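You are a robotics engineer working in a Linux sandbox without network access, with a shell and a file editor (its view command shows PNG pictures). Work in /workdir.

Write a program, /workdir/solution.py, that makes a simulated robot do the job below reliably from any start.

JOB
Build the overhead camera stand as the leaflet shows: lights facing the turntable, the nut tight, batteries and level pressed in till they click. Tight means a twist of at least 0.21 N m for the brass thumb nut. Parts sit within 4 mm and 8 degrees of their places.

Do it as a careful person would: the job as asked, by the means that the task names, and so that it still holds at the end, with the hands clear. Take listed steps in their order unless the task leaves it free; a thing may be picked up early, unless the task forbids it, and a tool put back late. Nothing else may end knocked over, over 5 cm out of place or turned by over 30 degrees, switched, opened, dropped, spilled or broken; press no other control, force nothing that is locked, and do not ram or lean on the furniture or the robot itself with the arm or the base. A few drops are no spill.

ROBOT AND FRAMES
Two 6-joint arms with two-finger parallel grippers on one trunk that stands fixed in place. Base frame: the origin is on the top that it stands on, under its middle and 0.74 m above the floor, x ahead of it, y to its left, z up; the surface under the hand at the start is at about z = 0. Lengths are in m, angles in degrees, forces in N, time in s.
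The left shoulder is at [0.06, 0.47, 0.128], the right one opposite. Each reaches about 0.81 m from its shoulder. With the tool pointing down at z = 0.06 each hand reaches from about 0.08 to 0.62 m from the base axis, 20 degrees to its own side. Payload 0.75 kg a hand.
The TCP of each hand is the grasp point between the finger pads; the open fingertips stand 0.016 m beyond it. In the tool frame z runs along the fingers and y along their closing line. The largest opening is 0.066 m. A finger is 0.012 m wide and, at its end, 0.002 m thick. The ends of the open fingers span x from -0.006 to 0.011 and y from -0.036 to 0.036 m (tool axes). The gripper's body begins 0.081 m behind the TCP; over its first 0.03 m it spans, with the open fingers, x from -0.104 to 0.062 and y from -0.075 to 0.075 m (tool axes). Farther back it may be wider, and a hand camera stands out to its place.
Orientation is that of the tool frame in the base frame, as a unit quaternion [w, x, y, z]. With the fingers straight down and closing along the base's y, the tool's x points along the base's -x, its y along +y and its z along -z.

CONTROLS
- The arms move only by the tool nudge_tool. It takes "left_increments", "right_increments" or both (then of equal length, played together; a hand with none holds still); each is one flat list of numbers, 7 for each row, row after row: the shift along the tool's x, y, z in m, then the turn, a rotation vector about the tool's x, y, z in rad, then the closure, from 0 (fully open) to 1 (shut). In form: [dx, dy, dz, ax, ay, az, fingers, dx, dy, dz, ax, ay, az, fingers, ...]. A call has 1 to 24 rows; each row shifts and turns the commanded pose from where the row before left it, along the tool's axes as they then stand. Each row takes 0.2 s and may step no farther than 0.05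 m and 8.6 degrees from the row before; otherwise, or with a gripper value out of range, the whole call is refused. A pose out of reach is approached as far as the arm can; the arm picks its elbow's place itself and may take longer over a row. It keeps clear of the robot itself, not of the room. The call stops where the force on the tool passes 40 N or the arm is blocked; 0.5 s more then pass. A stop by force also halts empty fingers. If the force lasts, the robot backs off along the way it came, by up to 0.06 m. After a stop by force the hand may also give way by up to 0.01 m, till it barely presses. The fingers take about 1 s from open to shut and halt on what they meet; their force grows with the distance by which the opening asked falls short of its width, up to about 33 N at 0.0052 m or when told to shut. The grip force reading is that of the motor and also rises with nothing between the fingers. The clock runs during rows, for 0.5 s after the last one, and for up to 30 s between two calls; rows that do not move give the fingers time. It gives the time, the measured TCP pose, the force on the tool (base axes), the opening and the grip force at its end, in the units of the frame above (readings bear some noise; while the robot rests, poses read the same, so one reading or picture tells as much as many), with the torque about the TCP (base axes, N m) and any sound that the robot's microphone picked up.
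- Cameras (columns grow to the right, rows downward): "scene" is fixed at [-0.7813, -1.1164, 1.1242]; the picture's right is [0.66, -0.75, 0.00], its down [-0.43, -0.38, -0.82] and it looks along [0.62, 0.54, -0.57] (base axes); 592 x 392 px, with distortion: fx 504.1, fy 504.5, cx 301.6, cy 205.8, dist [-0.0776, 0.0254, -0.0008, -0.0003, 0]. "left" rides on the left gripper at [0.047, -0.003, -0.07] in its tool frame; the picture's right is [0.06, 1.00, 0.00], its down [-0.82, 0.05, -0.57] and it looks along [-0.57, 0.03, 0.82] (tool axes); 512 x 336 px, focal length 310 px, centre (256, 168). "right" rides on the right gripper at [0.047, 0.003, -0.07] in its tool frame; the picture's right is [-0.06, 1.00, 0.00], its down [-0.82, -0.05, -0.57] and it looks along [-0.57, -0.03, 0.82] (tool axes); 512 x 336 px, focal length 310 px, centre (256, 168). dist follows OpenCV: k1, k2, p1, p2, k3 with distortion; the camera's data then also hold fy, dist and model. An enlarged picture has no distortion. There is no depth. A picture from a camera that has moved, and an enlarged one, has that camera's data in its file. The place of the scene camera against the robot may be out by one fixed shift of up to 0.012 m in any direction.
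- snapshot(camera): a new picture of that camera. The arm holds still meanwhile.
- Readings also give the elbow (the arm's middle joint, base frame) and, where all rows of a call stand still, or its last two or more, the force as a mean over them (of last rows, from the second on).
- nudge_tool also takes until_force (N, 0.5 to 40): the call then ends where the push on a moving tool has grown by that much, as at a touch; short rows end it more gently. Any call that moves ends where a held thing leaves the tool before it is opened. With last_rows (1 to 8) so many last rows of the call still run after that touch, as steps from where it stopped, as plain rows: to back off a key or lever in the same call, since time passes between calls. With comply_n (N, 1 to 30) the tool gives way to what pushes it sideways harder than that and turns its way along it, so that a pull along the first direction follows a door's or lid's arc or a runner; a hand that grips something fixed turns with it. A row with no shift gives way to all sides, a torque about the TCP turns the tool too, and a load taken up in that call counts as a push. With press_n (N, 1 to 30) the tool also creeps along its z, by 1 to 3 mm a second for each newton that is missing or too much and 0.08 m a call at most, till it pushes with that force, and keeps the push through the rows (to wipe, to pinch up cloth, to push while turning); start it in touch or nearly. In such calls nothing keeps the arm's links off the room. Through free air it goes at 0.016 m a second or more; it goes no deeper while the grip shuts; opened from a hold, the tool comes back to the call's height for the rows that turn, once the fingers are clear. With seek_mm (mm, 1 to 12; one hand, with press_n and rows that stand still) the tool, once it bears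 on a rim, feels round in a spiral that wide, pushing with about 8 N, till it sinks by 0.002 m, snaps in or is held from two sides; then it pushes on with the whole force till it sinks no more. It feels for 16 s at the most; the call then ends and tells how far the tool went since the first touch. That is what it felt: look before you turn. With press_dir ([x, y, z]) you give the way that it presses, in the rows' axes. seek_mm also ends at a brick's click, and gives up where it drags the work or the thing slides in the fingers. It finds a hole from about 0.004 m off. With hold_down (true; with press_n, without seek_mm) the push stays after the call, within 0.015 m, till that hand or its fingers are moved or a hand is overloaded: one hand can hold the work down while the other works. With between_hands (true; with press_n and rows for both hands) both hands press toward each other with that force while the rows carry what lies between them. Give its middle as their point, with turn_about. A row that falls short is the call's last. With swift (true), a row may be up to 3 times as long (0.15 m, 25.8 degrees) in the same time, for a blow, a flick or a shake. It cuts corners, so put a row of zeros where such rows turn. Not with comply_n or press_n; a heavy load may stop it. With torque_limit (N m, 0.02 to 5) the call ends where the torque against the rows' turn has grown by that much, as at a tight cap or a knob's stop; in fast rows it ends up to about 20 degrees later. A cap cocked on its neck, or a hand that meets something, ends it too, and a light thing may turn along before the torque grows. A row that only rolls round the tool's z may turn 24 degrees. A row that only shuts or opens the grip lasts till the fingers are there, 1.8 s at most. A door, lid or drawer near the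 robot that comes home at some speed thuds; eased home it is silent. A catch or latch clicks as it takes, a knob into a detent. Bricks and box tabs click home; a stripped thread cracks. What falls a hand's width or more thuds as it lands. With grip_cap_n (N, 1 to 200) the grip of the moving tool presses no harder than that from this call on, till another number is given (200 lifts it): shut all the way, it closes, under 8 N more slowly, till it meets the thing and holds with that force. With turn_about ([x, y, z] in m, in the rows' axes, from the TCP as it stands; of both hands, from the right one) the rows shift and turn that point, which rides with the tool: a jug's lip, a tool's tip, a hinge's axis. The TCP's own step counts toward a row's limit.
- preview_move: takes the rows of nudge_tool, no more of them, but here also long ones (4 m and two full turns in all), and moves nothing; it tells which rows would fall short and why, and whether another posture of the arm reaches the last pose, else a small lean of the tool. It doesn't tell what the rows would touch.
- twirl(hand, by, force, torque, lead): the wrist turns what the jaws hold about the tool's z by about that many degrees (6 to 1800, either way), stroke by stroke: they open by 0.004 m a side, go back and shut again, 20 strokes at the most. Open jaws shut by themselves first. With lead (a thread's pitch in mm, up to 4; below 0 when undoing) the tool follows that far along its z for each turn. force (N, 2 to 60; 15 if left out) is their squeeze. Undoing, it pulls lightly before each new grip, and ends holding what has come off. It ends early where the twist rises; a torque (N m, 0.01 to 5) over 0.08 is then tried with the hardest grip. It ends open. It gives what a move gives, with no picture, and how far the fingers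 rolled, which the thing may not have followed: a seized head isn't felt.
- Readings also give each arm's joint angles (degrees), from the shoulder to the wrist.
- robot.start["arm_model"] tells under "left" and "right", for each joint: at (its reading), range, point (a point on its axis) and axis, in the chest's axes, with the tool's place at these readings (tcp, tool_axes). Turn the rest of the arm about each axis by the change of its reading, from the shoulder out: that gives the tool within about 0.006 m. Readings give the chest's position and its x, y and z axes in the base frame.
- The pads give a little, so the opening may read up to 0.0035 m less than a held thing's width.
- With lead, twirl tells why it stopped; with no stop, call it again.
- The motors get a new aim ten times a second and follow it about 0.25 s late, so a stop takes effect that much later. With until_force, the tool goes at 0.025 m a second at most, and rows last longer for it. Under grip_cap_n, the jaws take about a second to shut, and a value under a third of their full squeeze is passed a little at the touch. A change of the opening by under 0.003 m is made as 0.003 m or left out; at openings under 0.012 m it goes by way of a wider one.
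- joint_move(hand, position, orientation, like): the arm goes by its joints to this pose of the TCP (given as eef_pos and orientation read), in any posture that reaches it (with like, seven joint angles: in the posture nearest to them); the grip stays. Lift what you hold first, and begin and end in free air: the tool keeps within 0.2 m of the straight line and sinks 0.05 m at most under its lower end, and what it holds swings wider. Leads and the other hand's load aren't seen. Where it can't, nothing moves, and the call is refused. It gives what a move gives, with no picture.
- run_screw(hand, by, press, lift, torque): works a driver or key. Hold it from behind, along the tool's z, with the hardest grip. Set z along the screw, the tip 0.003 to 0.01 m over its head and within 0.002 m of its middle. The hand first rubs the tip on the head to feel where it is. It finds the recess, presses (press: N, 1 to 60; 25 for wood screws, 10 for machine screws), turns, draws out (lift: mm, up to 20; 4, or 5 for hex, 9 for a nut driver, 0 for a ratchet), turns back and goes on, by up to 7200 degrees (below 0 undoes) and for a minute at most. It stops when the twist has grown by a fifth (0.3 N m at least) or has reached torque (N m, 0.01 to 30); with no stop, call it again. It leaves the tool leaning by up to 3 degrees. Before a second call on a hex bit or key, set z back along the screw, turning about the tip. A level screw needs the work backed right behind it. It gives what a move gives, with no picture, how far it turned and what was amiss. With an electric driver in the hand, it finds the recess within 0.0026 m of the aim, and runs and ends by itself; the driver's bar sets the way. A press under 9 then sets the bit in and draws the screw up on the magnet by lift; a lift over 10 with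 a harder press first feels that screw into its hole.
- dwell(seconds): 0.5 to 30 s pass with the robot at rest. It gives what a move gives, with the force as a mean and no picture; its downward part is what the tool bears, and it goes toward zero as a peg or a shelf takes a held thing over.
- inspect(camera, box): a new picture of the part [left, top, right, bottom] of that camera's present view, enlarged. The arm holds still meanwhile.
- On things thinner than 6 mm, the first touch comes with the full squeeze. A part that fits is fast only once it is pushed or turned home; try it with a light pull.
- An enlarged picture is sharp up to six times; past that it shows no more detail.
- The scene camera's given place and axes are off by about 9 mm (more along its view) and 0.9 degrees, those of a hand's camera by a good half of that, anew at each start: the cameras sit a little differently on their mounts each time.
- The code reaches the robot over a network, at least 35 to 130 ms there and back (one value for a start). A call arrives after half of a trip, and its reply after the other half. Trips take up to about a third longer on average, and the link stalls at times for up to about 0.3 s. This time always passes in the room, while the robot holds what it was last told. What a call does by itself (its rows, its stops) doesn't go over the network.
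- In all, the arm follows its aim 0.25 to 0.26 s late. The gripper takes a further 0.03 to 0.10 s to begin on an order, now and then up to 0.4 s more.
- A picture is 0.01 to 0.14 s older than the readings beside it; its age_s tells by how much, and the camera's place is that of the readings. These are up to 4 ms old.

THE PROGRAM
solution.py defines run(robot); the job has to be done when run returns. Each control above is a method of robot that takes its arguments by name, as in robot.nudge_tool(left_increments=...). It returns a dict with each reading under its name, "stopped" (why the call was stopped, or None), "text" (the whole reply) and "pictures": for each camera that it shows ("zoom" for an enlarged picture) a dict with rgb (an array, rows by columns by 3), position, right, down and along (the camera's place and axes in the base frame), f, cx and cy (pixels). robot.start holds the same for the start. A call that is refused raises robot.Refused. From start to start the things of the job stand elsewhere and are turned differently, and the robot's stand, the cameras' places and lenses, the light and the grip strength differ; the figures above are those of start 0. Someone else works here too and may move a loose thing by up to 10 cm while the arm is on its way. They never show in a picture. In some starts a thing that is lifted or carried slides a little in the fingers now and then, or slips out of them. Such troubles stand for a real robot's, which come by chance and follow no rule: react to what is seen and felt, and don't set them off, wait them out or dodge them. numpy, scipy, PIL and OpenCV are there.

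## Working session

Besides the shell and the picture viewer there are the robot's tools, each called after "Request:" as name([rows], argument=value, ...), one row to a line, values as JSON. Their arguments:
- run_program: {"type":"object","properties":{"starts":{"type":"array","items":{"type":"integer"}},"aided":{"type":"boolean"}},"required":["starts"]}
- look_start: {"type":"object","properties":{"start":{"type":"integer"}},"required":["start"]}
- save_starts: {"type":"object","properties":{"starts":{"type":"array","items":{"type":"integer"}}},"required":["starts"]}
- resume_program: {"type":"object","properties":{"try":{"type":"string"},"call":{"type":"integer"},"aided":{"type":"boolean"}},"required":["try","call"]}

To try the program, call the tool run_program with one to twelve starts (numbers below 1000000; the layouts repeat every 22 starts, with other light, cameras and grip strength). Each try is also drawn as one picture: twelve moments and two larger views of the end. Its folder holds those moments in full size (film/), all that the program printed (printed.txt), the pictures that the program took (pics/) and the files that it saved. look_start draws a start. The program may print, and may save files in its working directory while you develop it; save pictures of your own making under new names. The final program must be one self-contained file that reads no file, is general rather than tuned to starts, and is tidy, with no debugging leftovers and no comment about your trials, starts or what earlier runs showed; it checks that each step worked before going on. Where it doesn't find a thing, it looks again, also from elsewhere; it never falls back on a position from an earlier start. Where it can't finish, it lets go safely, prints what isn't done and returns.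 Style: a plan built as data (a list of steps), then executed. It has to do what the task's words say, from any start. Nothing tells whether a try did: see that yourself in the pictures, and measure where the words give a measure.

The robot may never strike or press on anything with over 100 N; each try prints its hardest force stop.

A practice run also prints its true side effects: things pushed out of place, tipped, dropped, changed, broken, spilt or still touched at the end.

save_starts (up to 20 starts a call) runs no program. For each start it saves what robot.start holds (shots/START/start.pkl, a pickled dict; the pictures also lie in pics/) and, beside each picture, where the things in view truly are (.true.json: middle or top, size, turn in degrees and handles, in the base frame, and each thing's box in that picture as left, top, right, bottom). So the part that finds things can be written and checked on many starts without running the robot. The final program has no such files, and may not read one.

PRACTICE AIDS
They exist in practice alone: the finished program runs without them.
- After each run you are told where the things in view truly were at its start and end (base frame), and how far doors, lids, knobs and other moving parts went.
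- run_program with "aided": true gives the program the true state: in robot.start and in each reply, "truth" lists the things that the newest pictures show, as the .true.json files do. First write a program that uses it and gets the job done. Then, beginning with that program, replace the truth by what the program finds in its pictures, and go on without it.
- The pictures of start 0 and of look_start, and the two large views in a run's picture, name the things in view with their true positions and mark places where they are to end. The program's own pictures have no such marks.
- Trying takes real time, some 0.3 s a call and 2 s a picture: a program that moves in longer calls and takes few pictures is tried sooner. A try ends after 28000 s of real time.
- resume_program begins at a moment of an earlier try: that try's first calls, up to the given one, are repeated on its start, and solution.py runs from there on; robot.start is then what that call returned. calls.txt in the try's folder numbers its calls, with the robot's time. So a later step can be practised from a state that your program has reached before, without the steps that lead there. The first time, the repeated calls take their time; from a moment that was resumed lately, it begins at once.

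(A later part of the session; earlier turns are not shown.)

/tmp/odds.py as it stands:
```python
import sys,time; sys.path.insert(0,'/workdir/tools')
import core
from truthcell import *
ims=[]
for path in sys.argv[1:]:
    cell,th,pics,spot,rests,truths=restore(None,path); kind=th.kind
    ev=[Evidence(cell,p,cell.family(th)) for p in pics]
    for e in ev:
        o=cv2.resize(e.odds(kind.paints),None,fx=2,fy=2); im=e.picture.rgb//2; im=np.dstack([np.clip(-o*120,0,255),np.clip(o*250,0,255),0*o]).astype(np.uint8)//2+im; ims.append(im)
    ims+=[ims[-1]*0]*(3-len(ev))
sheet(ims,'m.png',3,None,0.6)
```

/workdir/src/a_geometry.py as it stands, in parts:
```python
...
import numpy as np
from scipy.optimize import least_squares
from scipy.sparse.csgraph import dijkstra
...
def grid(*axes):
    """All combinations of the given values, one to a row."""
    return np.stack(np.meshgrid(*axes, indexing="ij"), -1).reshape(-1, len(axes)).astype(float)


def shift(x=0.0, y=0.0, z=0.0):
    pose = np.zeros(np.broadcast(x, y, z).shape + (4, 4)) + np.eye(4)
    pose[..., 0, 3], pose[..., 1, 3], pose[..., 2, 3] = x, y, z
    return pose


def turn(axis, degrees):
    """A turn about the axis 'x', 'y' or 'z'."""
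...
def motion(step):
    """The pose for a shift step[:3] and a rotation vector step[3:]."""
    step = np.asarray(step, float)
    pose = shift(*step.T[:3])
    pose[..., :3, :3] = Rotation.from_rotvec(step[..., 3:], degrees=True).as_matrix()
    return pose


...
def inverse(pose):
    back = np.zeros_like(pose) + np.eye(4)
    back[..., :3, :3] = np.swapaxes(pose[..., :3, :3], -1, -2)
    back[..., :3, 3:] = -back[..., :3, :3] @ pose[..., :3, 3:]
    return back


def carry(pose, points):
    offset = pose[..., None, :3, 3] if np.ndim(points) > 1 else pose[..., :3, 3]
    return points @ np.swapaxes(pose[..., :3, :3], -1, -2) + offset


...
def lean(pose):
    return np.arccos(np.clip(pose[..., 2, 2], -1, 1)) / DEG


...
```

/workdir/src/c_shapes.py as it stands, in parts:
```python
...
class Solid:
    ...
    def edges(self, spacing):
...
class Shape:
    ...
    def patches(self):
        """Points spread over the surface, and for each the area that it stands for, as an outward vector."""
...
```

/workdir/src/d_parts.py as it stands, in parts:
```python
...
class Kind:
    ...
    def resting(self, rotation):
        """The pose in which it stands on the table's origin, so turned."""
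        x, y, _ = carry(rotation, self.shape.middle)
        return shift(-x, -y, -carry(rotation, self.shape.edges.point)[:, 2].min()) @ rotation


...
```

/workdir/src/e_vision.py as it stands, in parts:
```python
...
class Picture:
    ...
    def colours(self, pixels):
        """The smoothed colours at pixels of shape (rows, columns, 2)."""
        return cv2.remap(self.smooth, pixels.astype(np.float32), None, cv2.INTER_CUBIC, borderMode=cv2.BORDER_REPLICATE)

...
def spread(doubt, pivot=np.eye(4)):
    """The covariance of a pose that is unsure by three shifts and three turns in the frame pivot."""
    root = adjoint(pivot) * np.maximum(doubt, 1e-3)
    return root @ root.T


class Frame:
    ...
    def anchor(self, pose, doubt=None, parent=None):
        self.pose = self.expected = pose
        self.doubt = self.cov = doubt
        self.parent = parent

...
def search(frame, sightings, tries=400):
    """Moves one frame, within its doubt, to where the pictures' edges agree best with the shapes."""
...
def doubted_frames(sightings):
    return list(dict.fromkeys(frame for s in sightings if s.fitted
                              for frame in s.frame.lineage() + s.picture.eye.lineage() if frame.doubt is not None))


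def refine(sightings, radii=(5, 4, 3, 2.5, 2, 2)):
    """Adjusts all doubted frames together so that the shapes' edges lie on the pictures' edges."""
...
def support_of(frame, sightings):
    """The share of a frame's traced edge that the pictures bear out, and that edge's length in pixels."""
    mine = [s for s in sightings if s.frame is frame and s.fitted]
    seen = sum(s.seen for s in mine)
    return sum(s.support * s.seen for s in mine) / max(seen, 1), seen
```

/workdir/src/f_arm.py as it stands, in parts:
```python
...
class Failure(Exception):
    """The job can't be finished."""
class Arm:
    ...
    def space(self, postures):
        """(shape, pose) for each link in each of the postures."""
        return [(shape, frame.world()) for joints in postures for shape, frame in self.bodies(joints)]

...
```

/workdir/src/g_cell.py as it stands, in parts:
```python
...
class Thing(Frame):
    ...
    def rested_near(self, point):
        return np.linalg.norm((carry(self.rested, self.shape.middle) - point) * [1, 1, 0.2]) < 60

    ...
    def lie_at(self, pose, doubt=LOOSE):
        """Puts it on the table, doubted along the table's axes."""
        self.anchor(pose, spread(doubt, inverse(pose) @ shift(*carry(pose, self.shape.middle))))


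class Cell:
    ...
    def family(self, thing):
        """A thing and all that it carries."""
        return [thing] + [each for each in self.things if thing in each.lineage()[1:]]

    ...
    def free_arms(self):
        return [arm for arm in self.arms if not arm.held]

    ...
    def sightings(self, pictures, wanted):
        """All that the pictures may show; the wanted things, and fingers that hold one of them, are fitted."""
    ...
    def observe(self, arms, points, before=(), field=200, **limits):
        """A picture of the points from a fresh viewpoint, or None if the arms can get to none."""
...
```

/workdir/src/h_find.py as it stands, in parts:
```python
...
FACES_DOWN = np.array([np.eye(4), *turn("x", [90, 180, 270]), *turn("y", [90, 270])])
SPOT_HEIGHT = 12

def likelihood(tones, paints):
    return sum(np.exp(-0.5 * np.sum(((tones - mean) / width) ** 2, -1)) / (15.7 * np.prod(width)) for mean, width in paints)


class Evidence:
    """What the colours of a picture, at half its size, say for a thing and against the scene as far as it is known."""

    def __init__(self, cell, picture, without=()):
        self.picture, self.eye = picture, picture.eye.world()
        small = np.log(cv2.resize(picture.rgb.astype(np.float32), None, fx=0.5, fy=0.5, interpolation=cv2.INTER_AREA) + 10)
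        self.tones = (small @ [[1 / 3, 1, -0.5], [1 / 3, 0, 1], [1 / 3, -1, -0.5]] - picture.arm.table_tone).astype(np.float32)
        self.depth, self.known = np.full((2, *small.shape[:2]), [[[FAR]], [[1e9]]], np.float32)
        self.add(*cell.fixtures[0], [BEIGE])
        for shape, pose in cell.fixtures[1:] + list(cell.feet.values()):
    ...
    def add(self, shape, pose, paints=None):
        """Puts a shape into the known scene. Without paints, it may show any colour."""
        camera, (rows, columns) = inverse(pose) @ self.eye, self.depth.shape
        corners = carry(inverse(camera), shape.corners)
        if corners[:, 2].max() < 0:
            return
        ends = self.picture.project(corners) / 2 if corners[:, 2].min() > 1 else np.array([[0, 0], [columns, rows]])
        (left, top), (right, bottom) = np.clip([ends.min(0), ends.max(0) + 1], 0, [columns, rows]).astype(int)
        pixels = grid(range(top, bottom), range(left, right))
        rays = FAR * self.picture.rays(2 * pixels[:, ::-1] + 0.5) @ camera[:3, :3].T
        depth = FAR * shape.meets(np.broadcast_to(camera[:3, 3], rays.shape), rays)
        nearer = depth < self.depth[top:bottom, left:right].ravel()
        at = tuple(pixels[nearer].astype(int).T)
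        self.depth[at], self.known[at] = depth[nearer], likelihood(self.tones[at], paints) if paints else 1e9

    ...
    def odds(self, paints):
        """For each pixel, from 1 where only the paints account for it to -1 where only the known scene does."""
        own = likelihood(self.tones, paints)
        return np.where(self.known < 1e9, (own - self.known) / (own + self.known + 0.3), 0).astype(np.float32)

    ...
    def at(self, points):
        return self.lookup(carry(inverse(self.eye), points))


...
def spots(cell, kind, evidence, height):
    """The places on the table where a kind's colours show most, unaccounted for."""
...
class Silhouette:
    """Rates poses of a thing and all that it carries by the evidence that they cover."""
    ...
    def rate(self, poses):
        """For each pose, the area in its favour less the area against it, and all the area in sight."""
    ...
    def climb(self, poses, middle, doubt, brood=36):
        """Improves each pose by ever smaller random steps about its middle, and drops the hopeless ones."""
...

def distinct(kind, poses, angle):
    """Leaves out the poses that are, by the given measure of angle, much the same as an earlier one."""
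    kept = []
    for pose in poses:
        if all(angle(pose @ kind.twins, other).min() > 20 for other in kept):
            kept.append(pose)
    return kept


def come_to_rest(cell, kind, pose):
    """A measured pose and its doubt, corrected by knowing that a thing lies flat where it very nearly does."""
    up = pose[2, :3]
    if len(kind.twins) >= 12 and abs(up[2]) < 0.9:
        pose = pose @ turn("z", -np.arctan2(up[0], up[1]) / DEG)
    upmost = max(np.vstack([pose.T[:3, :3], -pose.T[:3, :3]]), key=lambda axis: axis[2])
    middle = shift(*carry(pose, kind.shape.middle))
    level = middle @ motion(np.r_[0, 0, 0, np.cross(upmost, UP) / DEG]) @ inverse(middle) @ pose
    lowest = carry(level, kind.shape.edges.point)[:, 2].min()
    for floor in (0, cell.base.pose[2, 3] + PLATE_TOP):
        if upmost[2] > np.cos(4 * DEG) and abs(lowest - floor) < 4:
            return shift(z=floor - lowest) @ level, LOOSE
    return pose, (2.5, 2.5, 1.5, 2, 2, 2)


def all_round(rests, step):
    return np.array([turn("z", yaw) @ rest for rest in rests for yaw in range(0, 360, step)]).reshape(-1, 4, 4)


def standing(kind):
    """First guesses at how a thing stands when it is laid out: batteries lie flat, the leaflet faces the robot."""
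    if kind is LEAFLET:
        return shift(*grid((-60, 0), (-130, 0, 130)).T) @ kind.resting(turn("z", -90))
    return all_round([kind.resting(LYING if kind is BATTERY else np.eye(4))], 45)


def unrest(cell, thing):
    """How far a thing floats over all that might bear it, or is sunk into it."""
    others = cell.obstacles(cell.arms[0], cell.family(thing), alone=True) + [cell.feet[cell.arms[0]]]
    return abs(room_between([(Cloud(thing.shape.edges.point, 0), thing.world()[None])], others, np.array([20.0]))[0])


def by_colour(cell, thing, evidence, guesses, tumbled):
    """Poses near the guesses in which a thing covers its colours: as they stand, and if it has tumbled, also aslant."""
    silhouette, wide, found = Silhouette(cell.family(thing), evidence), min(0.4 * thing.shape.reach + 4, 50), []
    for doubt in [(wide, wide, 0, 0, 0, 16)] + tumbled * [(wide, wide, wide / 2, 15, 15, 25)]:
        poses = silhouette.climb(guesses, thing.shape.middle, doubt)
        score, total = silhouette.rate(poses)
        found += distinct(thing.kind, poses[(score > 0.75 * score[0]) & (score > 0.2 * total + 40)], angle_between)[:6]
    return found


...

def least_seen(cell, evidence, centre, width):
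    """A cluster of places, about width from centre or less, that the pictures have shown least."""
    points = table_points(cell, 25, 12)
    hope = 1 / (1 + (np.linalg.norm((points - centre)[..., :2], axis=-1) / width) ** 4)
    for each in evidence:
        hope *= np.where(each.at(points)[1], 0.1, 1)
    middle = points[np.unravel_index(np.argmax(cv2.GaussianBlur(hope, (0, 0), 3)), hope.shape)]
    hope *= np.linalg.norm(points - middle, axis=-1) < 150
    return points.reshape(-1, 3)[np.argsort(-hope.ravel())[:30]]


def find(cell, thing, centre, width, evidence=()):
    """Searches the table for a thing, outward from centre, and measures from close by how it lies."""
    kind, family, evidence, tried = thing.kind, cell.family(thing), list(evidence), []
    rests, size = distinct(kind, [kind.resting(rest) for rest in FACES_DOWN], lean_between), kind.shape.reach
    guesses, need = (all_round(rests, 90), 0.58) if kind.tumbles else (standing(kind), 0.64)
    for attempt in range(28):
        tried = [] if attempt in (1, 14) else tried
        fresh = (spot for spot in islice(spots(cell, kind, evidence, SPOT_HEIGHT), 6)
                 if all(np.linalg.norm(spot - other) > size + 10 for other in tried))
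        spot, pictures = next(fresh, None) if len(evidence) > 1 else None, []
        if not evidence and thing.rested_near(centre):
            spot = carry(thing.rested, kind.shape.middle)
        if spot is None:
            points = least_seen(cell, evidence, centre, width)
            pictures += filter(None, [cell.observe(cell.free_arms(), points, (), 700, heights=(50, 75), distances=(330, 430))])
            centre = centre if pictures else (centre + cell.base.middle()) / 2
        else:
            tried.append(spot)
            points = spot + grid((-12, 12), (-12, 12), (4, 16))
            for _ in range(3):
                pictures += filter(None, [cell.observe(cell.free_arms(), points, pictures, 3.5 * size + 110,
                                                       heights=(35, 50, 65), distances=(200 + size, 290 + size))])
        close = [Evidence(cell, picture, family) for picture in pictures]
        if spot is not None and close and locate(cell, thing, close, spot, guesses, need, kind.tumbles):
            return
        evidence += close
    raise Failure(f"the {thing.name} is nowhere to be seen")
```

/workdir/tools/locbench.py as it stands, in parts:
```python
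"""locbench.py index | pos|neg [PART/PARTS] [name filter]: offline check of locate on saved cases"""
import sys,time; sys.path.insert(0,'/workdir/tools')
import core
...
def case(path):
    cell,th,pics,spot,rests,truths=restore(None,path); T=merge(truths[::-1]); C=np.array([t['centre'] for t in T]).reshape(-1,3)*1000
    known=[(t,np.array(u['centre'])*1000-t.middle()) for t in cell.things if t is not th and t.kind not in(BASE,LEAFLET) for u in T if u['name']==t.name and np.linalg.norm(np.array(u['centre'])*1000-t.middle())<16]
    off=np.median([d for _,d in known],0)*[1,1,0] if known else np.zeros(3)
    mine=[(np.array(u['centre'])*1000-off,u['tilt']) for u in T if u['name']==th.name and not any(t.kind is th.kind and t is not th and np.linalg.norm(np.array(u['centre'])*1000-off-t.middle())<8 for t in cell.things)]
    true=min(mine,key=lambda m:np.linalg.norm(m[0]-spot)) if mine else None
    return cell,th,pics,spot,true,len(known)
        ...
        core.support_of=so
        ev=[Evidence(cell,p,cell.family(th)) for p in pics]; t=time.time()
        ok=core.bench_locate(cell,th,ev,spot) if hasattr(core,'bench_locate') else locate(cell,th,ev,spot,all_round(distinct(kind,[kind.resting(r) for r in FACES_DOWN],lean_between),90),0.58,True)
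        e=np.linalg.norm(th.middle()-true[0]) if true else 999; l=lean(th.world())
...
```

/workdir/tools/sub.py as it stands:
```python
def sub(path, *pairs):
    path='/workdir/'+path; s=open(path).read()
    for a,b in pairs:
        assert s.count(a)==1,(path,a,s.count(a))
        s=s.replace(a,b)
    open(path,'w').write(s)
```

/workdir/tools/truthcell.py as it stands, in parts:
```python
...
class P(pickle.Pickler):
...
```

```bash
cd /workdir; cp -r src /tmp/src_031; cat > /tmp/e.py <<'E'
import sys; sys.path.insert(0,'/workdir/tools')
from sub import sub
s=open('src/h_find.py').read()
a=s.index('def distinct('); b=s.index('def come_to_rest')
s=s[:a]+'''def distinct(kind, poses, angle):
    """Leaves out the poses that are, by place and the given measure of angle, much the same as an earlier one."""
    kept, middle = [], kind.shape.middle
    for pose in poses:
        if all(angle(pose @ kind.twins, other).min() > 20 or
               np.linalg.norm((carry(pose, middle) - carry(other, middle))) > 6 + kind.shape.reach / 5 for other in kept):
            kept.append(pose)
    return kept


def look_alikes(kind):
    """Turns about its middle after which a thing is not the same, but fills much the same space."""
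    size, centre = kind.shape.high - kind.shape.low, shift(*kind.shape.middle)
    turns = [each for each in all_round(FACES_DOWN, 90) if np.allclose(np.abs(each[:3, :3]) @ size, size, rtol=0.2)]
    return distinct(kind, centre @ turns @ inverse(centre), angle_between)[1:]


'''+s[b:]
a=s.index('def by_colour('); b=s.index('def least_seen')
s=s[:a]+'''def by_colour(silhouette, kind, guesses, doubt, most):
    """Poses near the guesses, within that doubt, in which a thing covers its colours."""
    poses = silhouette.climb(guesses, kind.shape.middle, doubt)
    score, total = silhouette.rate(poses)
    return distinct(kind, poses[(score > 0.7 * score[0]) & (score > 0.15 * total + 40)], angle_between)[:most]


class Trials:
    """Fits a thing near a spot by its edges, from one first guess after another, and keeps the best outcome.

    An outcome has merit where the pictures bear out more than the share need of the edges.
    """

    def __init__(self, cell, thing, pictures, spot, need):
        self.cell, self.thing, self.need, self.family = cell, thing, need, cell.family(thing)
        near = [each for each in cell.near(spot, 100 + thing.shape.reach) if each not in self.family]
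        self.alone, self.together = cell.sightings(pictures, self.family), cell.sightings(pictures, self.family + near)
        self.frames = doubted_frames(self.together)
        self.before = [frame.pose for frame in self.frames]
        self.outcomes = [(LEAST_MERIT, NOWHERE, self.before)]

    def fit(self, pose, doubt, sightings):
        thing = self.thing
        for frame, was in zip(self.frames, self.before):
            frame.pose = was
        thing.anchor(pose, doubt)
        search(thing, sightings, 250)
        refine(sightings, (4, 3, 3, 2.5, 2))
        support, seen = np.transpose([support_of(each, sightings) for each in self.family])
        merit = (support - self.need - 0.03 * max(unrest(self.cell, thing) - 2.5, 0)) @ seen
        return merit, thing.pose, [frame.pose for frame in self.frames]

    def weigh(self, poses, doubt):
        """Tries the poses by themselves, and the best of them once more, along with what is near."""
        rough = sorted((self.fit(pose, doubt, self.alone) for pose in poses), key=lambda outcome: -outcome[0])
        again = distinct(self.thing.kind, [pose for _, pose, _ in rough], angle_between)[:3]
        self.outcomes += [self.fit(pose, doubt / 2, self.together) for pose in again]

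    def best(self):
        """The best pose so far, with all else as it was fitted along with it; NOWHERE if none has merit."""
        _, pose, poses = max(self.outcomes, key=lambda outcome: outcome[0])
        for frame, now in zip(self.frames, poses):
            frame.pose = now
        return pose


def nearest_evidence(evidence, spot, reach):
    around = spot + 0.7 * reach * turn("z", np.arange(0, 360, 30))[:, :3, 0]
    return sorted(evidence, key=lambda each: -each.at(around)[1].sum() - 6 * each.at(spot)[1])[:4]


def locate(cell, thing, evidence, spot, guesses, need, tumbled=False):
    """Fits a thing near a spot, from each of the guesses and from where it last rested; a tumbled one may lie anyhow.

    Tells whether it is there.
    """
    kind, shape, rng = thing.kind, thing.shape, np.random.default_rng(0)
    evidence, wide = nearest_evidence(evidence, spot, shape.reach), min(0.4 * shape.reach + 4, 50)
    silhouette, size = Silhouette(cell.family(thing), evidence), shape.high - shape.low
    floors = [0, spot[2] - SPOT_HEIGHT] if tumbled and spot[2] > SPOT_HEIGHT + 6 else [0]
    poses = by_colour(silhouette, kind, np.concatenate([shift(*spot[:2], z) @ guesses for z in floors]), (wide, wide, 0, 0, 0, 16), 6)
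    doubt = spread((1.5 + shape.reach / 40,) * 2 + (0.3, 0.3, 0.3, 4), shift(*shape.middle))
    if tumbled:
        anyhow = shift(*(spot + rng.normal(0, [1.3 * wide, 1.3 * wide, 0.7 * wide], (12000, 3))).T)
        anyhow[:, :3, :3] = Rotation.random(len(anyhow), rng).as_matrix()
        anyhow = anyhow @ shift(*-shape.middle)
        anyhow = anyhow[carry(anyhow, shape.corners)[..., 2].min(1) > -8]
        anyhow = anyhow[np.argsort(-silhouette.rate(anyhow)[0])[:150]]
        poses += by_colour(silhouette, kind, anyhow, (wide / 2,) * 3 + (16,) * 3, 10)
        levers = np.sqrt(size @ size - size ** 2) / 2
        doubt = spread(np.r_[2 + size / 16, np.clip(3 / levers / DEG, 3, 20)], shift(*shape.middle))
    trials = Trials(cell, thing, [each.picture for each in evidence], spot, need)
    trials.weigh(poses + [thing.rested] * bool(thing.rested_near(spot)), doubt)
    if tumbled and trials.best() is not NOWHERE:
        trials.weigh([trials.best() @ alike for alike in look_alikes(kind)], doubt)
    pose = trials.best()
    thing.lie_at(*(come_to_rest(cell, kind, pose) if tumbled else (pose, LOOSE)))
    if pose is not NOWHERE and (tumbled or lean(pose) > 45):
        thing.twins = kind.twins
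    return pose is not NOWHERE


def locate_standing(cell, thing, evidence):
    """Looks through the evidence for a thing as it is laid out. Tells whether it was found."""
    likely = list(islice(spots(cell, thing.kind, evidence, min(thing.shape.middle[2], 15)), 4))
    return any(locate(cell, thing, evidence, spot, standing(thing.kind), need) for need in (0.78, 0.64) for spot in likely)


'''+s[b:]
open('src/h_find.py','w').write(s)
sub('src/h_find.py',('SPOT_HEIGHT = 12','SPOT_HEIGHT, LEAST_MERIT = 12, 20'),
('''class Evidence:
''','''def as_shown(paints, tones):
    """Narrows the first paint, that of a wide matte surface, to what that surface shows: lit, or in the shade."""
    tones = tones[likelihood(tones, paints[:1]) > 10]
    if len(tones) < 500:
        return paints
    lit = np.median(tones, 0)
    return [(lit, (0.1, 0.012, 0.007)), (lit - [0.35, 0, 0], (0.3, 0.018, 0.01)), *paints[1:]]


class Evidence:
'''),
('''        self.depth[at], self.known''','''        if paints and paints[0] in (BEIGE, SLATE):
            paints = as_shown(paints, self.tones[at])
        self.depth[at], self.known'''))
E
python3 /tmp/e.py; cat >> tools/core.py <<'E'
E
python3 - <<'E'
s=open('/workdir/tools/locbench.py').read()
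s=s.replace("ev=[Evidence(cell,p,cell.family(th)) for p in pics]; t=time.time()","t=time.time(); th.lie_at(NOWHERE); near=cell.near(spot,150+th.shape.reach); near and cell.see(pics,near); ev=[Evidence(cell,p,cell.family(th)) for p in pics]")
open('/workdir/tools/locbench.py','w').write(s)
E
export OMP_NUM_THREADS=1; (python3 tools/locbench.py pos 0/2 31_start5{0,1,3} 45/loc007 45/loc013 28/loc023 > /tmp/p0.txt &  python3 tools/locbench.py pos 1/2 31_start5{0,1,3} 45/loc007 45/loc013 28/loc023 > /tmp/p1.txt; wait); cat /tmp/p[01].txt | sort -k2
```

```text
MISS 029_start28/loc023 column e999 0/9 3s 0.50/1065:79,148 0.49/974:82,141 0.47/1270:96,81
right 031_start45/loc007 nut e1 180/180 9s 0.89/1306:2,180 0.89/1308:3,180 0.89/1276:2,180
right 031_start45/loc013 level e3 94/91 10s 0.88/832:3,94 0.87/820:3,94 0.79/804:3,86
right 031_start50/loc001 post e2 62/62 5s 0.91/1276:2,62 0.90/1282:2,62
right 031_start50/loc002 post e2 62/62 6s 0.87/1131:2,62 0.84/1138:2,62 0.85/34:76,90
right 031_start50/loc017 post e2 118/62 5s 0.85/1216:2,118 0.73/1111:3,118
MISS 031_start50/loc018 post e999 0/90 4s 0.00/0:19,89 0.00/0:19,89
right 031_start50/loc034 post e3 118/62 6s 0.89/1233:3,118 0.85/1245:3,118
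right 031_start51/loc001 turntable e2 8/8 9s 0.97/1755:1,8 0.97/1742:2,8 0.97/1742:2,8
MISS 031_start51/loc002 card e999 0/67 7s 0.62/812:11,2 0.61/793:13,3 0.56/789:13,3
right 031_start51/loc003 card e2 67/67 9s 0.97/1158:1,67 0.96/1148:2,67 0.59/837:18,124
MISS 031_start51/loc004 card e999 0/67 9s 0.63/1052:5,112 0.55/1049:11,112 0.53/551:25,112
MISS 031_start51/loc005 card e999 0/67 5s 0.57/692:16,5 0.55/660:24,7 0.48/573:18,122
right 031_start51/loc026 card e4 111/69 10s 0.93/1118:5,111 0.91/1139:4,111 0.56/816:36,85
right 031_start51/loc027 column e1 90/90 12s 0.94/962:2,90 0.94/965:1,90 0.94/960:3,90
right 031_start51/loc037 column e2 90/90 11s 0.94/1123:4,89 0.94/1120:4,89 0.94/1124:4,89
WRONG 031_start51/loc038 column e24 1/179 9s 0.78/1298:33,179 0.74/1412:49,2 0.74/1362:47,2
right 031_start51/loc039 column e2 180/179 9s 0.89/1028:2,179 0.72/1575:49,1 0.74/1428:29,180
right 031_start53/loc001 turntable e4 0/0 8s 0.98/1820:5,0 0.98/1823:4,0 0.98/1813:4,0
right 031_start53/loc002 card e4 96/84 8s 0.93/1460:5,97 0.93/1446:4,96 0.94/1392:4,96
WRONG 031_start53/loc003 card e7 90/90 9s 0.98/701:7,90 0.96/708:7,90 0.95/707:7,90
right 031_start53/loc004 column e2 90/90 10s 0.88/1126:1,90 0.84/1134:2,90 0.79/1276:25,90
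MISS 031_start53/loc005 column e999 0/105 7s 0.37/1183:96,6 0.37/1201:95,6
right 031_start53/loc006 column e1 105/105 12s 0.94/1414:1,105 0.94/1421:1,105 0.92/1423:1,105
right 031_start53/loc020 column e1 105/105 10s 0.91/1204:1,105 0.89/1229:1,105 0.81/1254:25,75
TOTAL 10 of 12 101s
TOTAL 7 of 13 100s
```

```bash
cd /workdir; cat > /tmp/e.py <<'E'
import sys; sys.path.insert(0,'/workdir/tools')
from sub import sub
sub('src/h_find.py',('''class Trials:
''','''def carve(kind, evidence, spot):
    """The middle and the axes of the lump of space near a spot that has a kind's colours from every side."""
    span = np.linspace(-1, 1, 70) * (1.5 * kind.shape.reach + 15)
    points = (grid(span, span, span[:50] - span[0]) + [*spot[:2], 0]).reshape(70, 70, 50, 3)
    heat, count = 0, 0
    for each in evidence:
        pixels, shown = each.at(points)
        heat, count = heat + shown * np.minimum(each.odds(kind.paints)[pixels], 0.6), count + shown
    lumps = label((count > 1) & (heat > 0.35 * count), np.ones((3, 3, 3)))[0]
    sizes = np.bincount(lumps.ravel(), (lumps > 0).ravel() * count.ravel() ** 2.0)
    points, pose = points[lumps == np.argmax(sizes)], shift(*spot)
    if sizes.max() > 40:
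        axes = np.linalg.eigh(np.cov(points.T))[1]
        pose[:3] = np.c_[axes * np.linalg.det(axes), points.mean(0)]
    return pose


def anyhow(kind, silhouette, lump, wide):
    """Promising first guesses at how a thing lies that has tumbled: along the axes of its lump, or turned at random."""
    rng, shape, guesses = np.random.default_rng(0), kind.shape, []
    aligned = turn("x", np.arange(0, 360, 15))[:, None] @ all_round(FACES_DOWN, 90)
    for turns, off in ((aligned.reshape(-1, 4, 4).repeat(8, 0), wide / 4), (motion(rng.normal(0, 200, (9000, 6)) * [0, 0, 0, 1, 1, 1]), wide)):
        poses = shift(*rng.normal(0, off, (3, len(turns)))) @ lump @ turns @ shift(*-shape.middle)
        poses = poses[carry(poses, shape.corners)[..., 2].min(1) > -8]
        guesses += list(poses[np.argsort(-silhouette.rate(poses)[0])[:70]])
    return np.array(guesses)


class Trials:
'''),
('''        anyhow = shift(*(spot + rng.normal(0, [1.3 * wide, 1.3 * wide, 0.7 * wide], (12000, 3))).T)
        anyhow[:, :3, :3] = Rotation.random(len(anyhow), rng).as_matrix()
        anyhow = anyhow @ shift(*-shape.middle)
        anyhow = anyhow[carry(anyhow, shape.corners)[..., 2].min(1) > -8]
        anyhow = anyhow[np.argsort(-silhouette.rate(anyhow)[0])[:150]]
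        poses += by_colour(silhouette, kind, anyhow, (wide / 2,) * 3 + (16,) * 3, 10)
''','''        guesses = anyhow(kind, silhouette, carve(kind, evidence, spot), wide)
        poses += by_colour(silhouette, kind, guesses, (wide / 3,) * 3 + (12,) * 3, 10)
'''),("kind, shape, rng = thing.kind, thing.shape, np.random.default_rng(0)","kind, shape = thing.kind, thing.shape"))
sub('src/a_geometry.py',('from scipy.optimize','from scipy.ndimage import label\nfrom scipy.optimize'))
E
python3 /tmp/e.py; sed -i 's/,90),0.58,True)/,90),0.68,True)/' tools/locbench.py; export OMP_NUM_THREADS=1; F="51/loc00 50/loc018 53/loc005 51/loc038 28/loc023"; (python3 tools/locbench.py pos 0/2 $F > /tmp/p0.txt &  python3 tools/locbench.py pos 1/2 $F > /tmp/p1.txt; wait); cat /tmp/p[01].txt | sort -k2;  python3 /tmp/odds.py runs/031_start50/loc018.pkl.gz runs/031_start53/loc005.pkl.gz runs/029_start28/loc023.pkl.gz
```

```text
MISS 029_start28/loc023 column e999 0/9 4s 0.60/1764:12,9 0.59/1462:36,171 0.58/1490:41,170
MISS 031_start50/loc018 post e999 0/90 5s 0.00/0:33,88 0.00/0:33,88
right 031_start51/loc001 turntable e2 8/8 9s 0.97/1742:2,8 0.97/1742:2,8 0.84/1448:10,171
right 031_start51/loc002 card e2 67/67 8s 0.95/1115:2,67 0.95/1099:2,67 0.63/850:8,5
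right 031_start51/loc003 card e2 113/67 9s 0.97/1157:1,113 0.96/1147:2,113 0.66/984:6,60
right 031_start51/loc004 card e3 67/67 10s 0.96/1155:3,67 0.96/1138:3,67 0.51/807:12,111
right 031_start51/loc005 card e3 113/67 9s 0.97/959:3,113 0.97/951:3,113 0.82/749:15,157
WRONG 031_start51/loc038 column e30 179/179 12s 0.77/1286:30,179 0.77/1273:30,179 0.74/1412:49,2
right 031_start53/loc005 column e1 105/105 11s 0.95/800:3,105 0.95/798:3,105 0.93/813:2,106
TOTAL 2 of 4 35s
TOTAL 4 of 5 43s
```

View /workdir/pics/m.png

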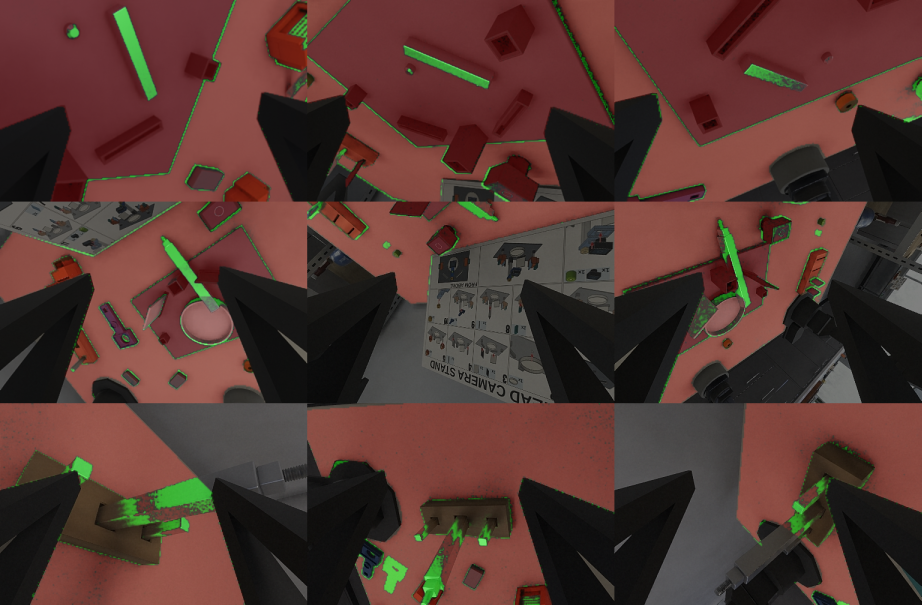

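```bash
cd /workdir; export OMP_NUM_THREADS=1; cat > /tmp/t.py <<'E'
import sys; sys.path.insert(0,'/workdir/tools')
from locbench import *
for path in ['runs/031_start50/loc018.pkl.gz','runs/029_start28/loc023.pkl.gz']:
    cell,th,pics,spot,true,n=case(path); kind=th.kind
    th.lie_at(NOWHERE); near=cell.near(spot,150+th.shape.reach); print([t.name for t in near]); cell.see(pics,near); ev=[Evidence(cell,p,cell.family(th)) for p in pics]
    print(true,spot,cell.base.pose[2,3]); lump=carve(kind,ev,spot); print(lump); S=Silhouette([th],ev); wide=min(0.4*th.shape.reach+4,50)
    g=anyhow(kind,S,lump,wide); print(S.rate(g[[0,70]])); P=S.climb(g,kind.shape.middle,(wide/3,)*3+(12,)*3); print(S.rate(P[:3]),carry(P[:3],kind.shape.middle),lean(P[:3]))
    print(kind.shape.patches[0].shape,np.abs(kind.shape.patches[1]).sum(0))
E
python3 /tmp/t.py
```

```text
['stand base', 'panel light', 'light battery', 'small camera', 'brass thumb nut']
(array([286.93,  35.64,  17.  ]), 90) [300.   50.   22.6] -0.1955466912738763
[[  0.48   0.48   0.74 288.37]
 [ -0.53  -0.51   0.68  38.97]
 [  0.7   -0.72   0.01  21.97]
 [  0.     0.     0.     1.  ]]
(array([63.71, 35.86]), array([3128.1 , 3080.97]))
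(array([431.95, 417.19, 384.81]), array([2856.56, 2848.36, 2855.39])) [[283.84  36.59  20.92]
 [286.27  38.7   20.67]
 [285.21  37.71  20.62]] [89.09 89.47 89.17]
(198, 3) [1920. 1920.  288.]
['light battery']
(array([333.68, 488.04, 100.  ]), 9) [325. 595.  12.] 0.0804872982757966
[[  0.01  -0.92  -0.39 337.13]
 [  1.     0.03  -0.05 499.1 ]
 [  0.06  -0.39   0.92  52.31]
 [  0.     0.     0.     1.  ]]
(array([ 153.52, 1114.07]), array([11229.03, 10853.46]))
(array([2278.91, 2264.39, 2258.01]), array([10068.71, 10064.89, 10066.7 ])) [[327.77 495.84  99.25]
 [328.09 496.77  98.84]
 [324.25 494.28  92.25]] [13.21 12.84 13.48]
(144, 3) [7064.44 7064.44  800.  ]
```

```bash
cd /workdir; cat > /tmp/e.py <<'E'
import sys; sys.path.insert(0,'/workdir/tools')
from sub import sub
s=open('src/h_find.py').read()
a=s.index('def find(')
s=s[:a]+'''def look_around(cell, thing, points):
    """Evidence about a lost thing from three sides of the points, with the cameras set right by the known things."""
    size, family, pictures = thing.shape.reach, cell.family(thing), []
    for _ in range(3):
        pictures += filter(None, [cell.observe(cell.free_arms(), points, pictures, 3.5 * size + 110,
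                                               heights=(35, 50, 65), distances=(200 + size, 290 + size))])
    thing.lie_at(NOWHERE)
    known = cell.near(points.mean(0), 150 + size)
    if pictures and known:
        cell.see(pictures, known)
    return [Evidence(cell, picture, family) for picture in pictures]


def pin_down(cell, thing, spot, evidence):
    """Tells whether a thing is at a spot. What seems to be there has to hold up in pictures aimed at all of it."""
    kind, points = thing.kind, spot + grid((-12, 12), (-12, 12), (4, 16))
    rests = distinct(kind, [kind.resting(rest) for rest in FACES_DOWN], lean_between)
    for need in (0.52, 0.68):
        close = look_around(cell, thing, points)
        evidence += close
        if not close or not locate(cell, thing, close, spot, all_round(rests, 90) if kind.tumbles else standing(kind),
                                   need, kind.tumbles):
            return False
        thing.rested, spot, points = thing.pose, thing.middle(), carry(thing.pose, kind.shape.patches[0][::5])
    return True


def find(cell, thing, centre, width, evidence=()):
    """Searches the table for a thing, outward from centre, and measures from close by how it lies."""
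    shape, evidence, tried = thing.shape, list(evidence), []
    if not evidence and thing.rested_near(centre) and pin_down(cell, thing, carry(thing.rested, shape.middle), evidence):
        return
    for attempt in range(28):
        tried = [] if attempt == 14 else tried
        fresh = [spot for spot in islice(spots(cell, thing.kind, evidence, SPOT_HEIGHT), 6 * (len(evidence) > 1))
                 if all(np.linalg.norm(spot - other) > shape.reach + 10 for other in tried)]
        if fresh and attempt % 4 < 3:
            costs = np.arange(len(fresh)) + np.linalg.norm(np.array(fresh) - centre, axis=1) / 100
            tried.append(fresh[np.argmin(costs)])
            if pin_down(cell, thing, tried[-1], evidence):
                return
            continue
        picture = cell.observe(cell.free_arms(), least_seen(cell, evidence, centre, width), (), 700,
                               heights=(50, 75), distances=(330, 430))
        if picture:
            evidence.append(Evidence(cell, picture, cell.family(thing)))
        else:
            centre = (centre + cell.base.middle()) / 2
    raise Failure(f"the {thing.name} is nowhere to be seen")
'''
open('src/h_find.py','w').write(s)
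sub('src/h_find.py',('''        return np.where(self.known < 1e9, (own - self.known) / (own + self.known + 0.3), 0).astype(np.float32)''',
'''        odds = np.maximum((own - self.known) / (own + self.known + 0.3), -1 / (1 + own / 10))
        return np.where(self.known < 1e9, odds, 0).astype(np.float32)'''),
("from 1 where only the paints account for it to -1 where only the known scene does.","from 1 where only the paints account for it to -1 where only the known scene can."),
('0.15 * total + 40','0.1 * total + 40'))
E
python3 /tmp/e.py; export OMP_NUM_THREADS=1; (python3 tools/locbench.py pos 0/2 > /tmp/p0.txt &  python3 tools/locbench.py pos 1/2 > /tmp/p1.txt; wait); cat /tmp/p[01].txt | grep -v ^right | sort -k2
```

```text
MISS 029_start28/loc023 column e999 0/9 9s 0.62/1634:24,172 0.60/1762:13,9 0.61/1550:25,172
MISS 031_start45/loc010 camera e999 0/90 8s 0.64/1999:4,89 0.63/1991:4,89 0.61/2008:5,88
MISS 031_start46/loc011 battery e999 0/77 9s 0.68/1128:6,104 0.67/1090:6,103 0.63/1133:4,75
MISS 031_start46/loc012 battery e999 0/90 7s 0.69/1271:3,90 0.69/1269:3,90 0.68/1266:1,90
MISS 031_start47/loc008 level e999 0/180 8s 0.78/670:5,177 0.66/660:3,175 0.64/664:4,175
MISS 031_start49/loc013 nut e999 0/0 9s 0.62/1052:8,1 0.60/907:6,0 0.59/915:8,0
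WRONG 031_start51/loc038 column e21 179/179 12s 0.78/1317:34,179 0.78/1294:32,178 0.75/1422:50,2
MISS 031_start52/loc007 diffuser e999 0/1 7s 0.80/831:3,2 0.78/838:4,2 0.70/831:5,3
WRONG 031_start53/loc003 card e7 90/90 9s 0.96/706:7,90 0.95/707:8,90 0.95/707:7,90
TOTAL 48 of 52 571s
TOTAL 48 of 53 572s
```

```bash
cd /workdir; cat src/j_survey.py; cat tools/replay.py
```

```text
# ---------------------------------------------------------------- calibration of the arms on the stand's base


def fit_mount(arm, pictures):
    """Finds where the camera sits on the hand from the outlines of the open fingers."""
    mount, sightings = Frame(arm.mount, spread((6, 6, 9, 0.7, 0.7, 0.7))), []
    for picture in map(copy, pictures):
        picture.eye = mount
        sightings += [Sighting(picture, shape, Frame(frame.pose)) for shape, frame in picture.bodies[:2]]
    search(mount, sightings, 700)
    refine(sightings)
    arm.mount = mount.pose
    return mount.cov


def calibration_postures(cell, arm, target, count=7):
    """High postures that look at the target and differ as much as they can."""
    around, height, distance, roll = np.random.default_rng(0).uniform([0, 43, 330, 0], [360, 88, 560, 360], (4000, 4)).T
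    hands = (shift(*target) @ turn("z", around) @ turn("y", -90 - height) @ shift(z=-distance)
             @ turn("z", roll) @ turn("x", -12) @ inverse(arm.mount))
    joints, points = arm.kinematics.solve(hands), carry(hands, np.vstack([LOWEST_POINTS, PAD]))
    joints = joints[(arm.leeway(joints) > 10) & (np.abs(joints[:, 3]) < 60) & (points[..., 2].min(1) > 320)
                    & (points[..., 0].min(1) > 80) & (points[..., 0].max(1) < 540)]
    joints = joints[cell.room(arm, joints, WIDEST, cell.obstacles(arm, alone=True), enough=45) > 44]
    scaled = joints * [1, 1, 1, 0.7, 1, 0.25]
    chosen = [np.argmin(np.linalg.norm((joints - arm.joints()) * JOINT_WEIGHTS, axis=1))]
    while len(chosen) < count:
        chosen.append(np.argmax(np.linalg.norm(scaled[:, None] - scaled[chosen], axis=-1).min(1)))
    return sorted(joints[chosen], key=lambda posture: abs(posture[5] - arm.joints()[5]))


def guess_base(cell, picture):
    """Poses of the base, either way round, that cover its colour in a picture."""
    silhouette = Silhouette([cell.base], [Evidence(cell, picture, cell.things)])
    poses = shift(*cell.base.middle()[:2]) @ turn("z", np.arange(0, 180, 30))
    pose = silhouette.climb(poses, BASE.shape.middle, (50, 50, 0, 0, 0, 16))[0]
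    return [Frame(pose @ turn("z", flip), spread((10, 10, 22, 3, 3, 5))) for flip in (0, 180)]


def sight_base(picture, guesses):
    """Fits each guess at the base to a picture. Gives the best one, or None if the picture bears out none."""
    picture.eye.parent.anchor(picture.eye.parent.pose)
    supports = []
    for guess in guesses:
        sightings = [Sighting(picture, shape, frame, frame is guess) for shape, frame in picture.bodies + [(BASE.shape, guess)]]
        search(guess, sightings, 900)
        refine(sightings)
        support, seen = support_of(guess, sightings)
        supports.append(support * (seen > 500))
    return guesses[np.argmax(supports)] if max(supports) > 0.66 else None


def calibrate(cell, mount_doubts):
    """Finds the joints' offsets, the cameras' mounts and the base's pose that explain views of the base best."""
    base, mounts = cell.base, [arm.mount for arm in cell.arms]
    mount_weights = [np.linalg.inv(np.linalg.cholesky(cov + spread([0.3] * 3 + [0.2] * 3))) for cov in mount_doubts]
    values, fixes = np.zeros(28), []

    def unpack(values):
        return values[:12].reshape(2, 6), values[12:24].reshape(2, 6), shift(*values[24:27]) @ turn("z", values[27])

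    def misfit(values):
        offsets, slips, pose = unpack(values)
        errors = [offsets.ravel() / 2.5, values[26:27], *map(np.dot, mount_weights, slips)]
        for k, motors, seen, weight in fixes:
            eye = cell.arms[k].kinematics.forward(motors + offsets[k]) @ mounts[k] @ motion(slips[k])
            errors.append(weight @ step_of(inverse(eye @ seen) @ pose))
        return np.concatenate(errors)

    for k, arm in enumerate(cell.arms):
        found = 0
        for posture in calibration_postures(cell, arm, base.middle()):
            cell.travel(arm, posture)
            picture = cell.shoot(arm, base.middle(), 430 if found else 680)
            eye, doubt = picture.eye.world(), np.repeat([12, 2.5], 3) / (1 + 0.6 * min(found, 2))
            guesses = [Frame(base.pose, spread(doubt, inverse(base.pose) @ eye))] if fixes else []
            fix = sight_base(picture, guesses + ([] if found else guess_base(cell, picture)))
            if not fix:
                continue
            if not fixes:
                values[24:] = *fix.pose[:2, 3], 0, heading(fix.pose)
            cov = fix.cov + spread([0.4] * 3 + [0.07] * 3, inverse(fix.pose) @ eye)
            fixes.append((k, arm.motors, inverse(eye) @ fix.pose, np.linalg.inv(np.linalg.cholesky(cov))))
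            found, values = found + 1, least_squares(misfit, values, loss="soft_l1").x
            offsets, slips, base.pose = unpack(values)
            for each, offset, mount, slip in zip(cell.arms, offsets, mounts, slips):
                each.goal = each.goal + offset - each.offsets
                each.offsets, each.mount = offset, mount @ motion(slip)
                each.frame.anchor(each.kinematics.forward(each.joints()), HAND_DOUBT)
        if found < 3:
            raise Failure(f"the {arm.hand} camera doesn't make out the base")
        cell.travel(arm, PARKED)
    base.lie_at(base.pose, (1, 1, 0.2, 0.05, 0.05, 0.3))


# ---------------------------------------------------------------- the first look round

LOOKOUT = np.array([0.0, -15, 75, 0, 85, 168])
UNEXPLORED = Kind("unexplored space", [], Shape(box(600, 2400, (0, 280), at=(560, 0)), spacing=500))
IN_HOLDER = (1, 1, 0.3, 1.5, 1.5, 2)
STOCK = [(RACK, [(kind, shift(0, y, 6)) for kind, y in ((DIFFUSER, -66), (DIFFUSER, -22), (WHITE_CARD, 22), (BLACK_CARD, 66))]),
         (BLOCK, [(kind, shift(x, 0, 6)) for kind, x in ((POST, -55), (COLUMN, 0), (POST, 55))]),
         *((kind, []) for kind in (TURNTABLE, BRACKET, LIGHT, LIGHT, BATTERY, BATTERY, CAMERA, NUT, LEVEL))]


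def look_round(cell, arm, waists):
    """Pictures from high over the table, one for each angle of the waist."""
    pictures = []
    arm.move([LOOKOUT + [30, 0, 0, 0, 0, -168], LOOKOUT + [30, 0, 0, 0, 0, 0]])
    for waist in waists:
        arm.move([LOOKOUT + [waist, 0, 0, 0, 0, 0]])
        arm.learn(0.4)
        pictures.append(cell.shoot(arm))
    arm.move([LOOKOUT + [30, 0, 0, 0, 0, 0], LOOKOUT + [30, 0, 0, 0, 0, -168], PARKED])
    return pictures


def balance(cell, arm, pictures):
    """Learns the table's colour, as an arm's camera shows it, from the most common colour in front of the robot."""
    points, tones = np.c_[grid(range(0, 450, 8), range(-500, 500, 8)), np.zeros(57 * 125)], []
    for evidence in (Evidence(cell, picture) for picture in pictures):
        pixels, shown = evidence.at(points)
        tones += list(evidence.tones[pixels][shown])
    tones = np.array(tones)
    middle = np.median(tones, 0)
    for width in (0.15, 0.07, 0.04):
        middle = np.median(tones[np.linalg.norm((tones - middle)[:, 1:], axis=1) < width], 0)
    arm.table_tone = arm.table_tone + middle


def find_table(cell, pictures):
    """Finds how far the table's colour reaches round the robot."""
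    cell.set_table(-400, 1000, -1100, 1100)
    points, votes = table_points(cell, 10, 0), -0.02
    for evidence in (Evidence(cell, picture) for picture in pictures):
        pixels, shown = evidence.at(points)
        votes = votes + shown * np.where(likelihood(evidence.tones[pixels], [BEIGE]) > 3, 1, -0.5)
    votes, edges = np.clip(votes, -0.5, 1), []
    for profile, places in ((votes[:, 60:160].sum(1), points[:, 0, 0]), (votes[50:90].sum(0), points[0, :, 1])):
        sums = np.cumsum(profile)
        edges += [places[np.argmin(sums[:len(sums) // 2])] + 5, places[np.argmax(sums)] + 5]
    cell.set_table(*edges)


def spot_base(cell, pictures):
    """Where the base's colour shows most in pictures from arms that aren't calibrated yet, or None."""
    return next(spots(cell, BASE, [Evidence(cell, picture) for picture in pictures], PLATE_TOP), None)


def take_stock(cell, pictures):
    """Finds the leaflet and all the parts; what the pictures don't show is searched for afterwards."""
    evidence, unseen = [Evidence(cell, picture) for picture in pictures], []
    for kind, contents in [(LEAFLET, [])] + STOCK:
        thing = Thing(kind, NOWHERE)
        cell.things += [thing] + [Thing(each, pose, spread(IN_HOLDER), thing) for each, pose in contents]
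        if locate_standing(cell, thing, evidence):
            for each, member in product(evidence, cell.family(thing)):
                each.explain(member)
        else:
            unseen.append(thing)
    for thing in unseen:
        find(cell, thing, cell.base.middle(), 450, evidence)
        for each, member in product(evidence, cell.family(thing)):
            each.explain(member)


def survey(cell):
    """Calibrates both arms and finds the table and all that is on it."""
    for arm in cell.arms:
        arm.move([arm.motors + [0, -14, 0, 0, 0, 0]])
        arm.reset_aim(PARKED)
    pictures, mount_doubts = [], []
    for arm in cell.arms:
        own = look_round(cell, arm, (30, 3, 57, 84, 110))
        mount_doubts.append(fit_mount(arm, own[:3]))
        for picture in own:
            picture.eye.anchor(arm.mount, None, picture.eye.parent)
        balance(cell, arm, own)
        pictures += own
    find_table(cell, pictures)
    spot = spot_base(cell, pictures)
    if spot is None:
        spot = spot_base(cell, [picture for arm in cell.arms for picture in look_round(cell, arm, (44, 70, 97))])
    if spot is None:
        raise Failure("the stand's base is nowhere to be seen")
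    cell.base, cell.things = Thing(BASE, shift(*spot[:2])), [Thing(UNEXPLORED, np.eye(4))]
    calibrate(cell, mount_doubts)
    cell.base.built, cell.things = True, [cell.base]
    for picture in pictures:
        arm, hand = picture.arm, picture.eye.parent
        hand.anchor(arm.kinematics.forward(arm.kinematics.solve(hand.expected) + arm.offsets), HAND_DOUBT)
        picture.eye.anchor(arm.mount, None, hand)
    find_table(cell, pictures)
    take_stock(cell, pictures)
"""dev: replays a survey from the pictures of a run"""
import sys; sys.path.insert(0,'/workdir/tools')
import core
from truthcell import *
class Out(Exception): pass
def replay_cell(run,start):
    files=sorted(glob.glob(f'/workdir/runs/{run}/pics/*.json'))[3:]
    cell=Cell(FakeRobot(start)); nominal={a.hand:a.mount for a in cell.arms}
    for a in cell.arms:
        a.move=lambda *x,**k:None; a.reset_aim=lambda *x:None; a.learn=lambda *x:None
    cell.travel=lambda *a:None
    def shoot(arm,target=None,field=None):
        if not files: raise Out()
        f=files.pop(0); d=json.load(open(f)); d['rgb']=np.array(Image.open(f[:-4]+'png').convert('RGB'))
        arm.motors=arm.goal=arm.kinematics.solve(told_camera(d)@inverse(nominal[arm.hand])); arm.peer.motors=arm.peer.goal=PARKED
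        for a in cell.arms: a.frame=Frame(a.kinematics.forward(a.joints()),HAND_DOUBT)
        return Picture(d,arm,Frame(arm.mount,parent=arm.frame),arm.bodies()[:2]+arm.peer.bodies())
    cell.shoot=shoot
    return cell
```

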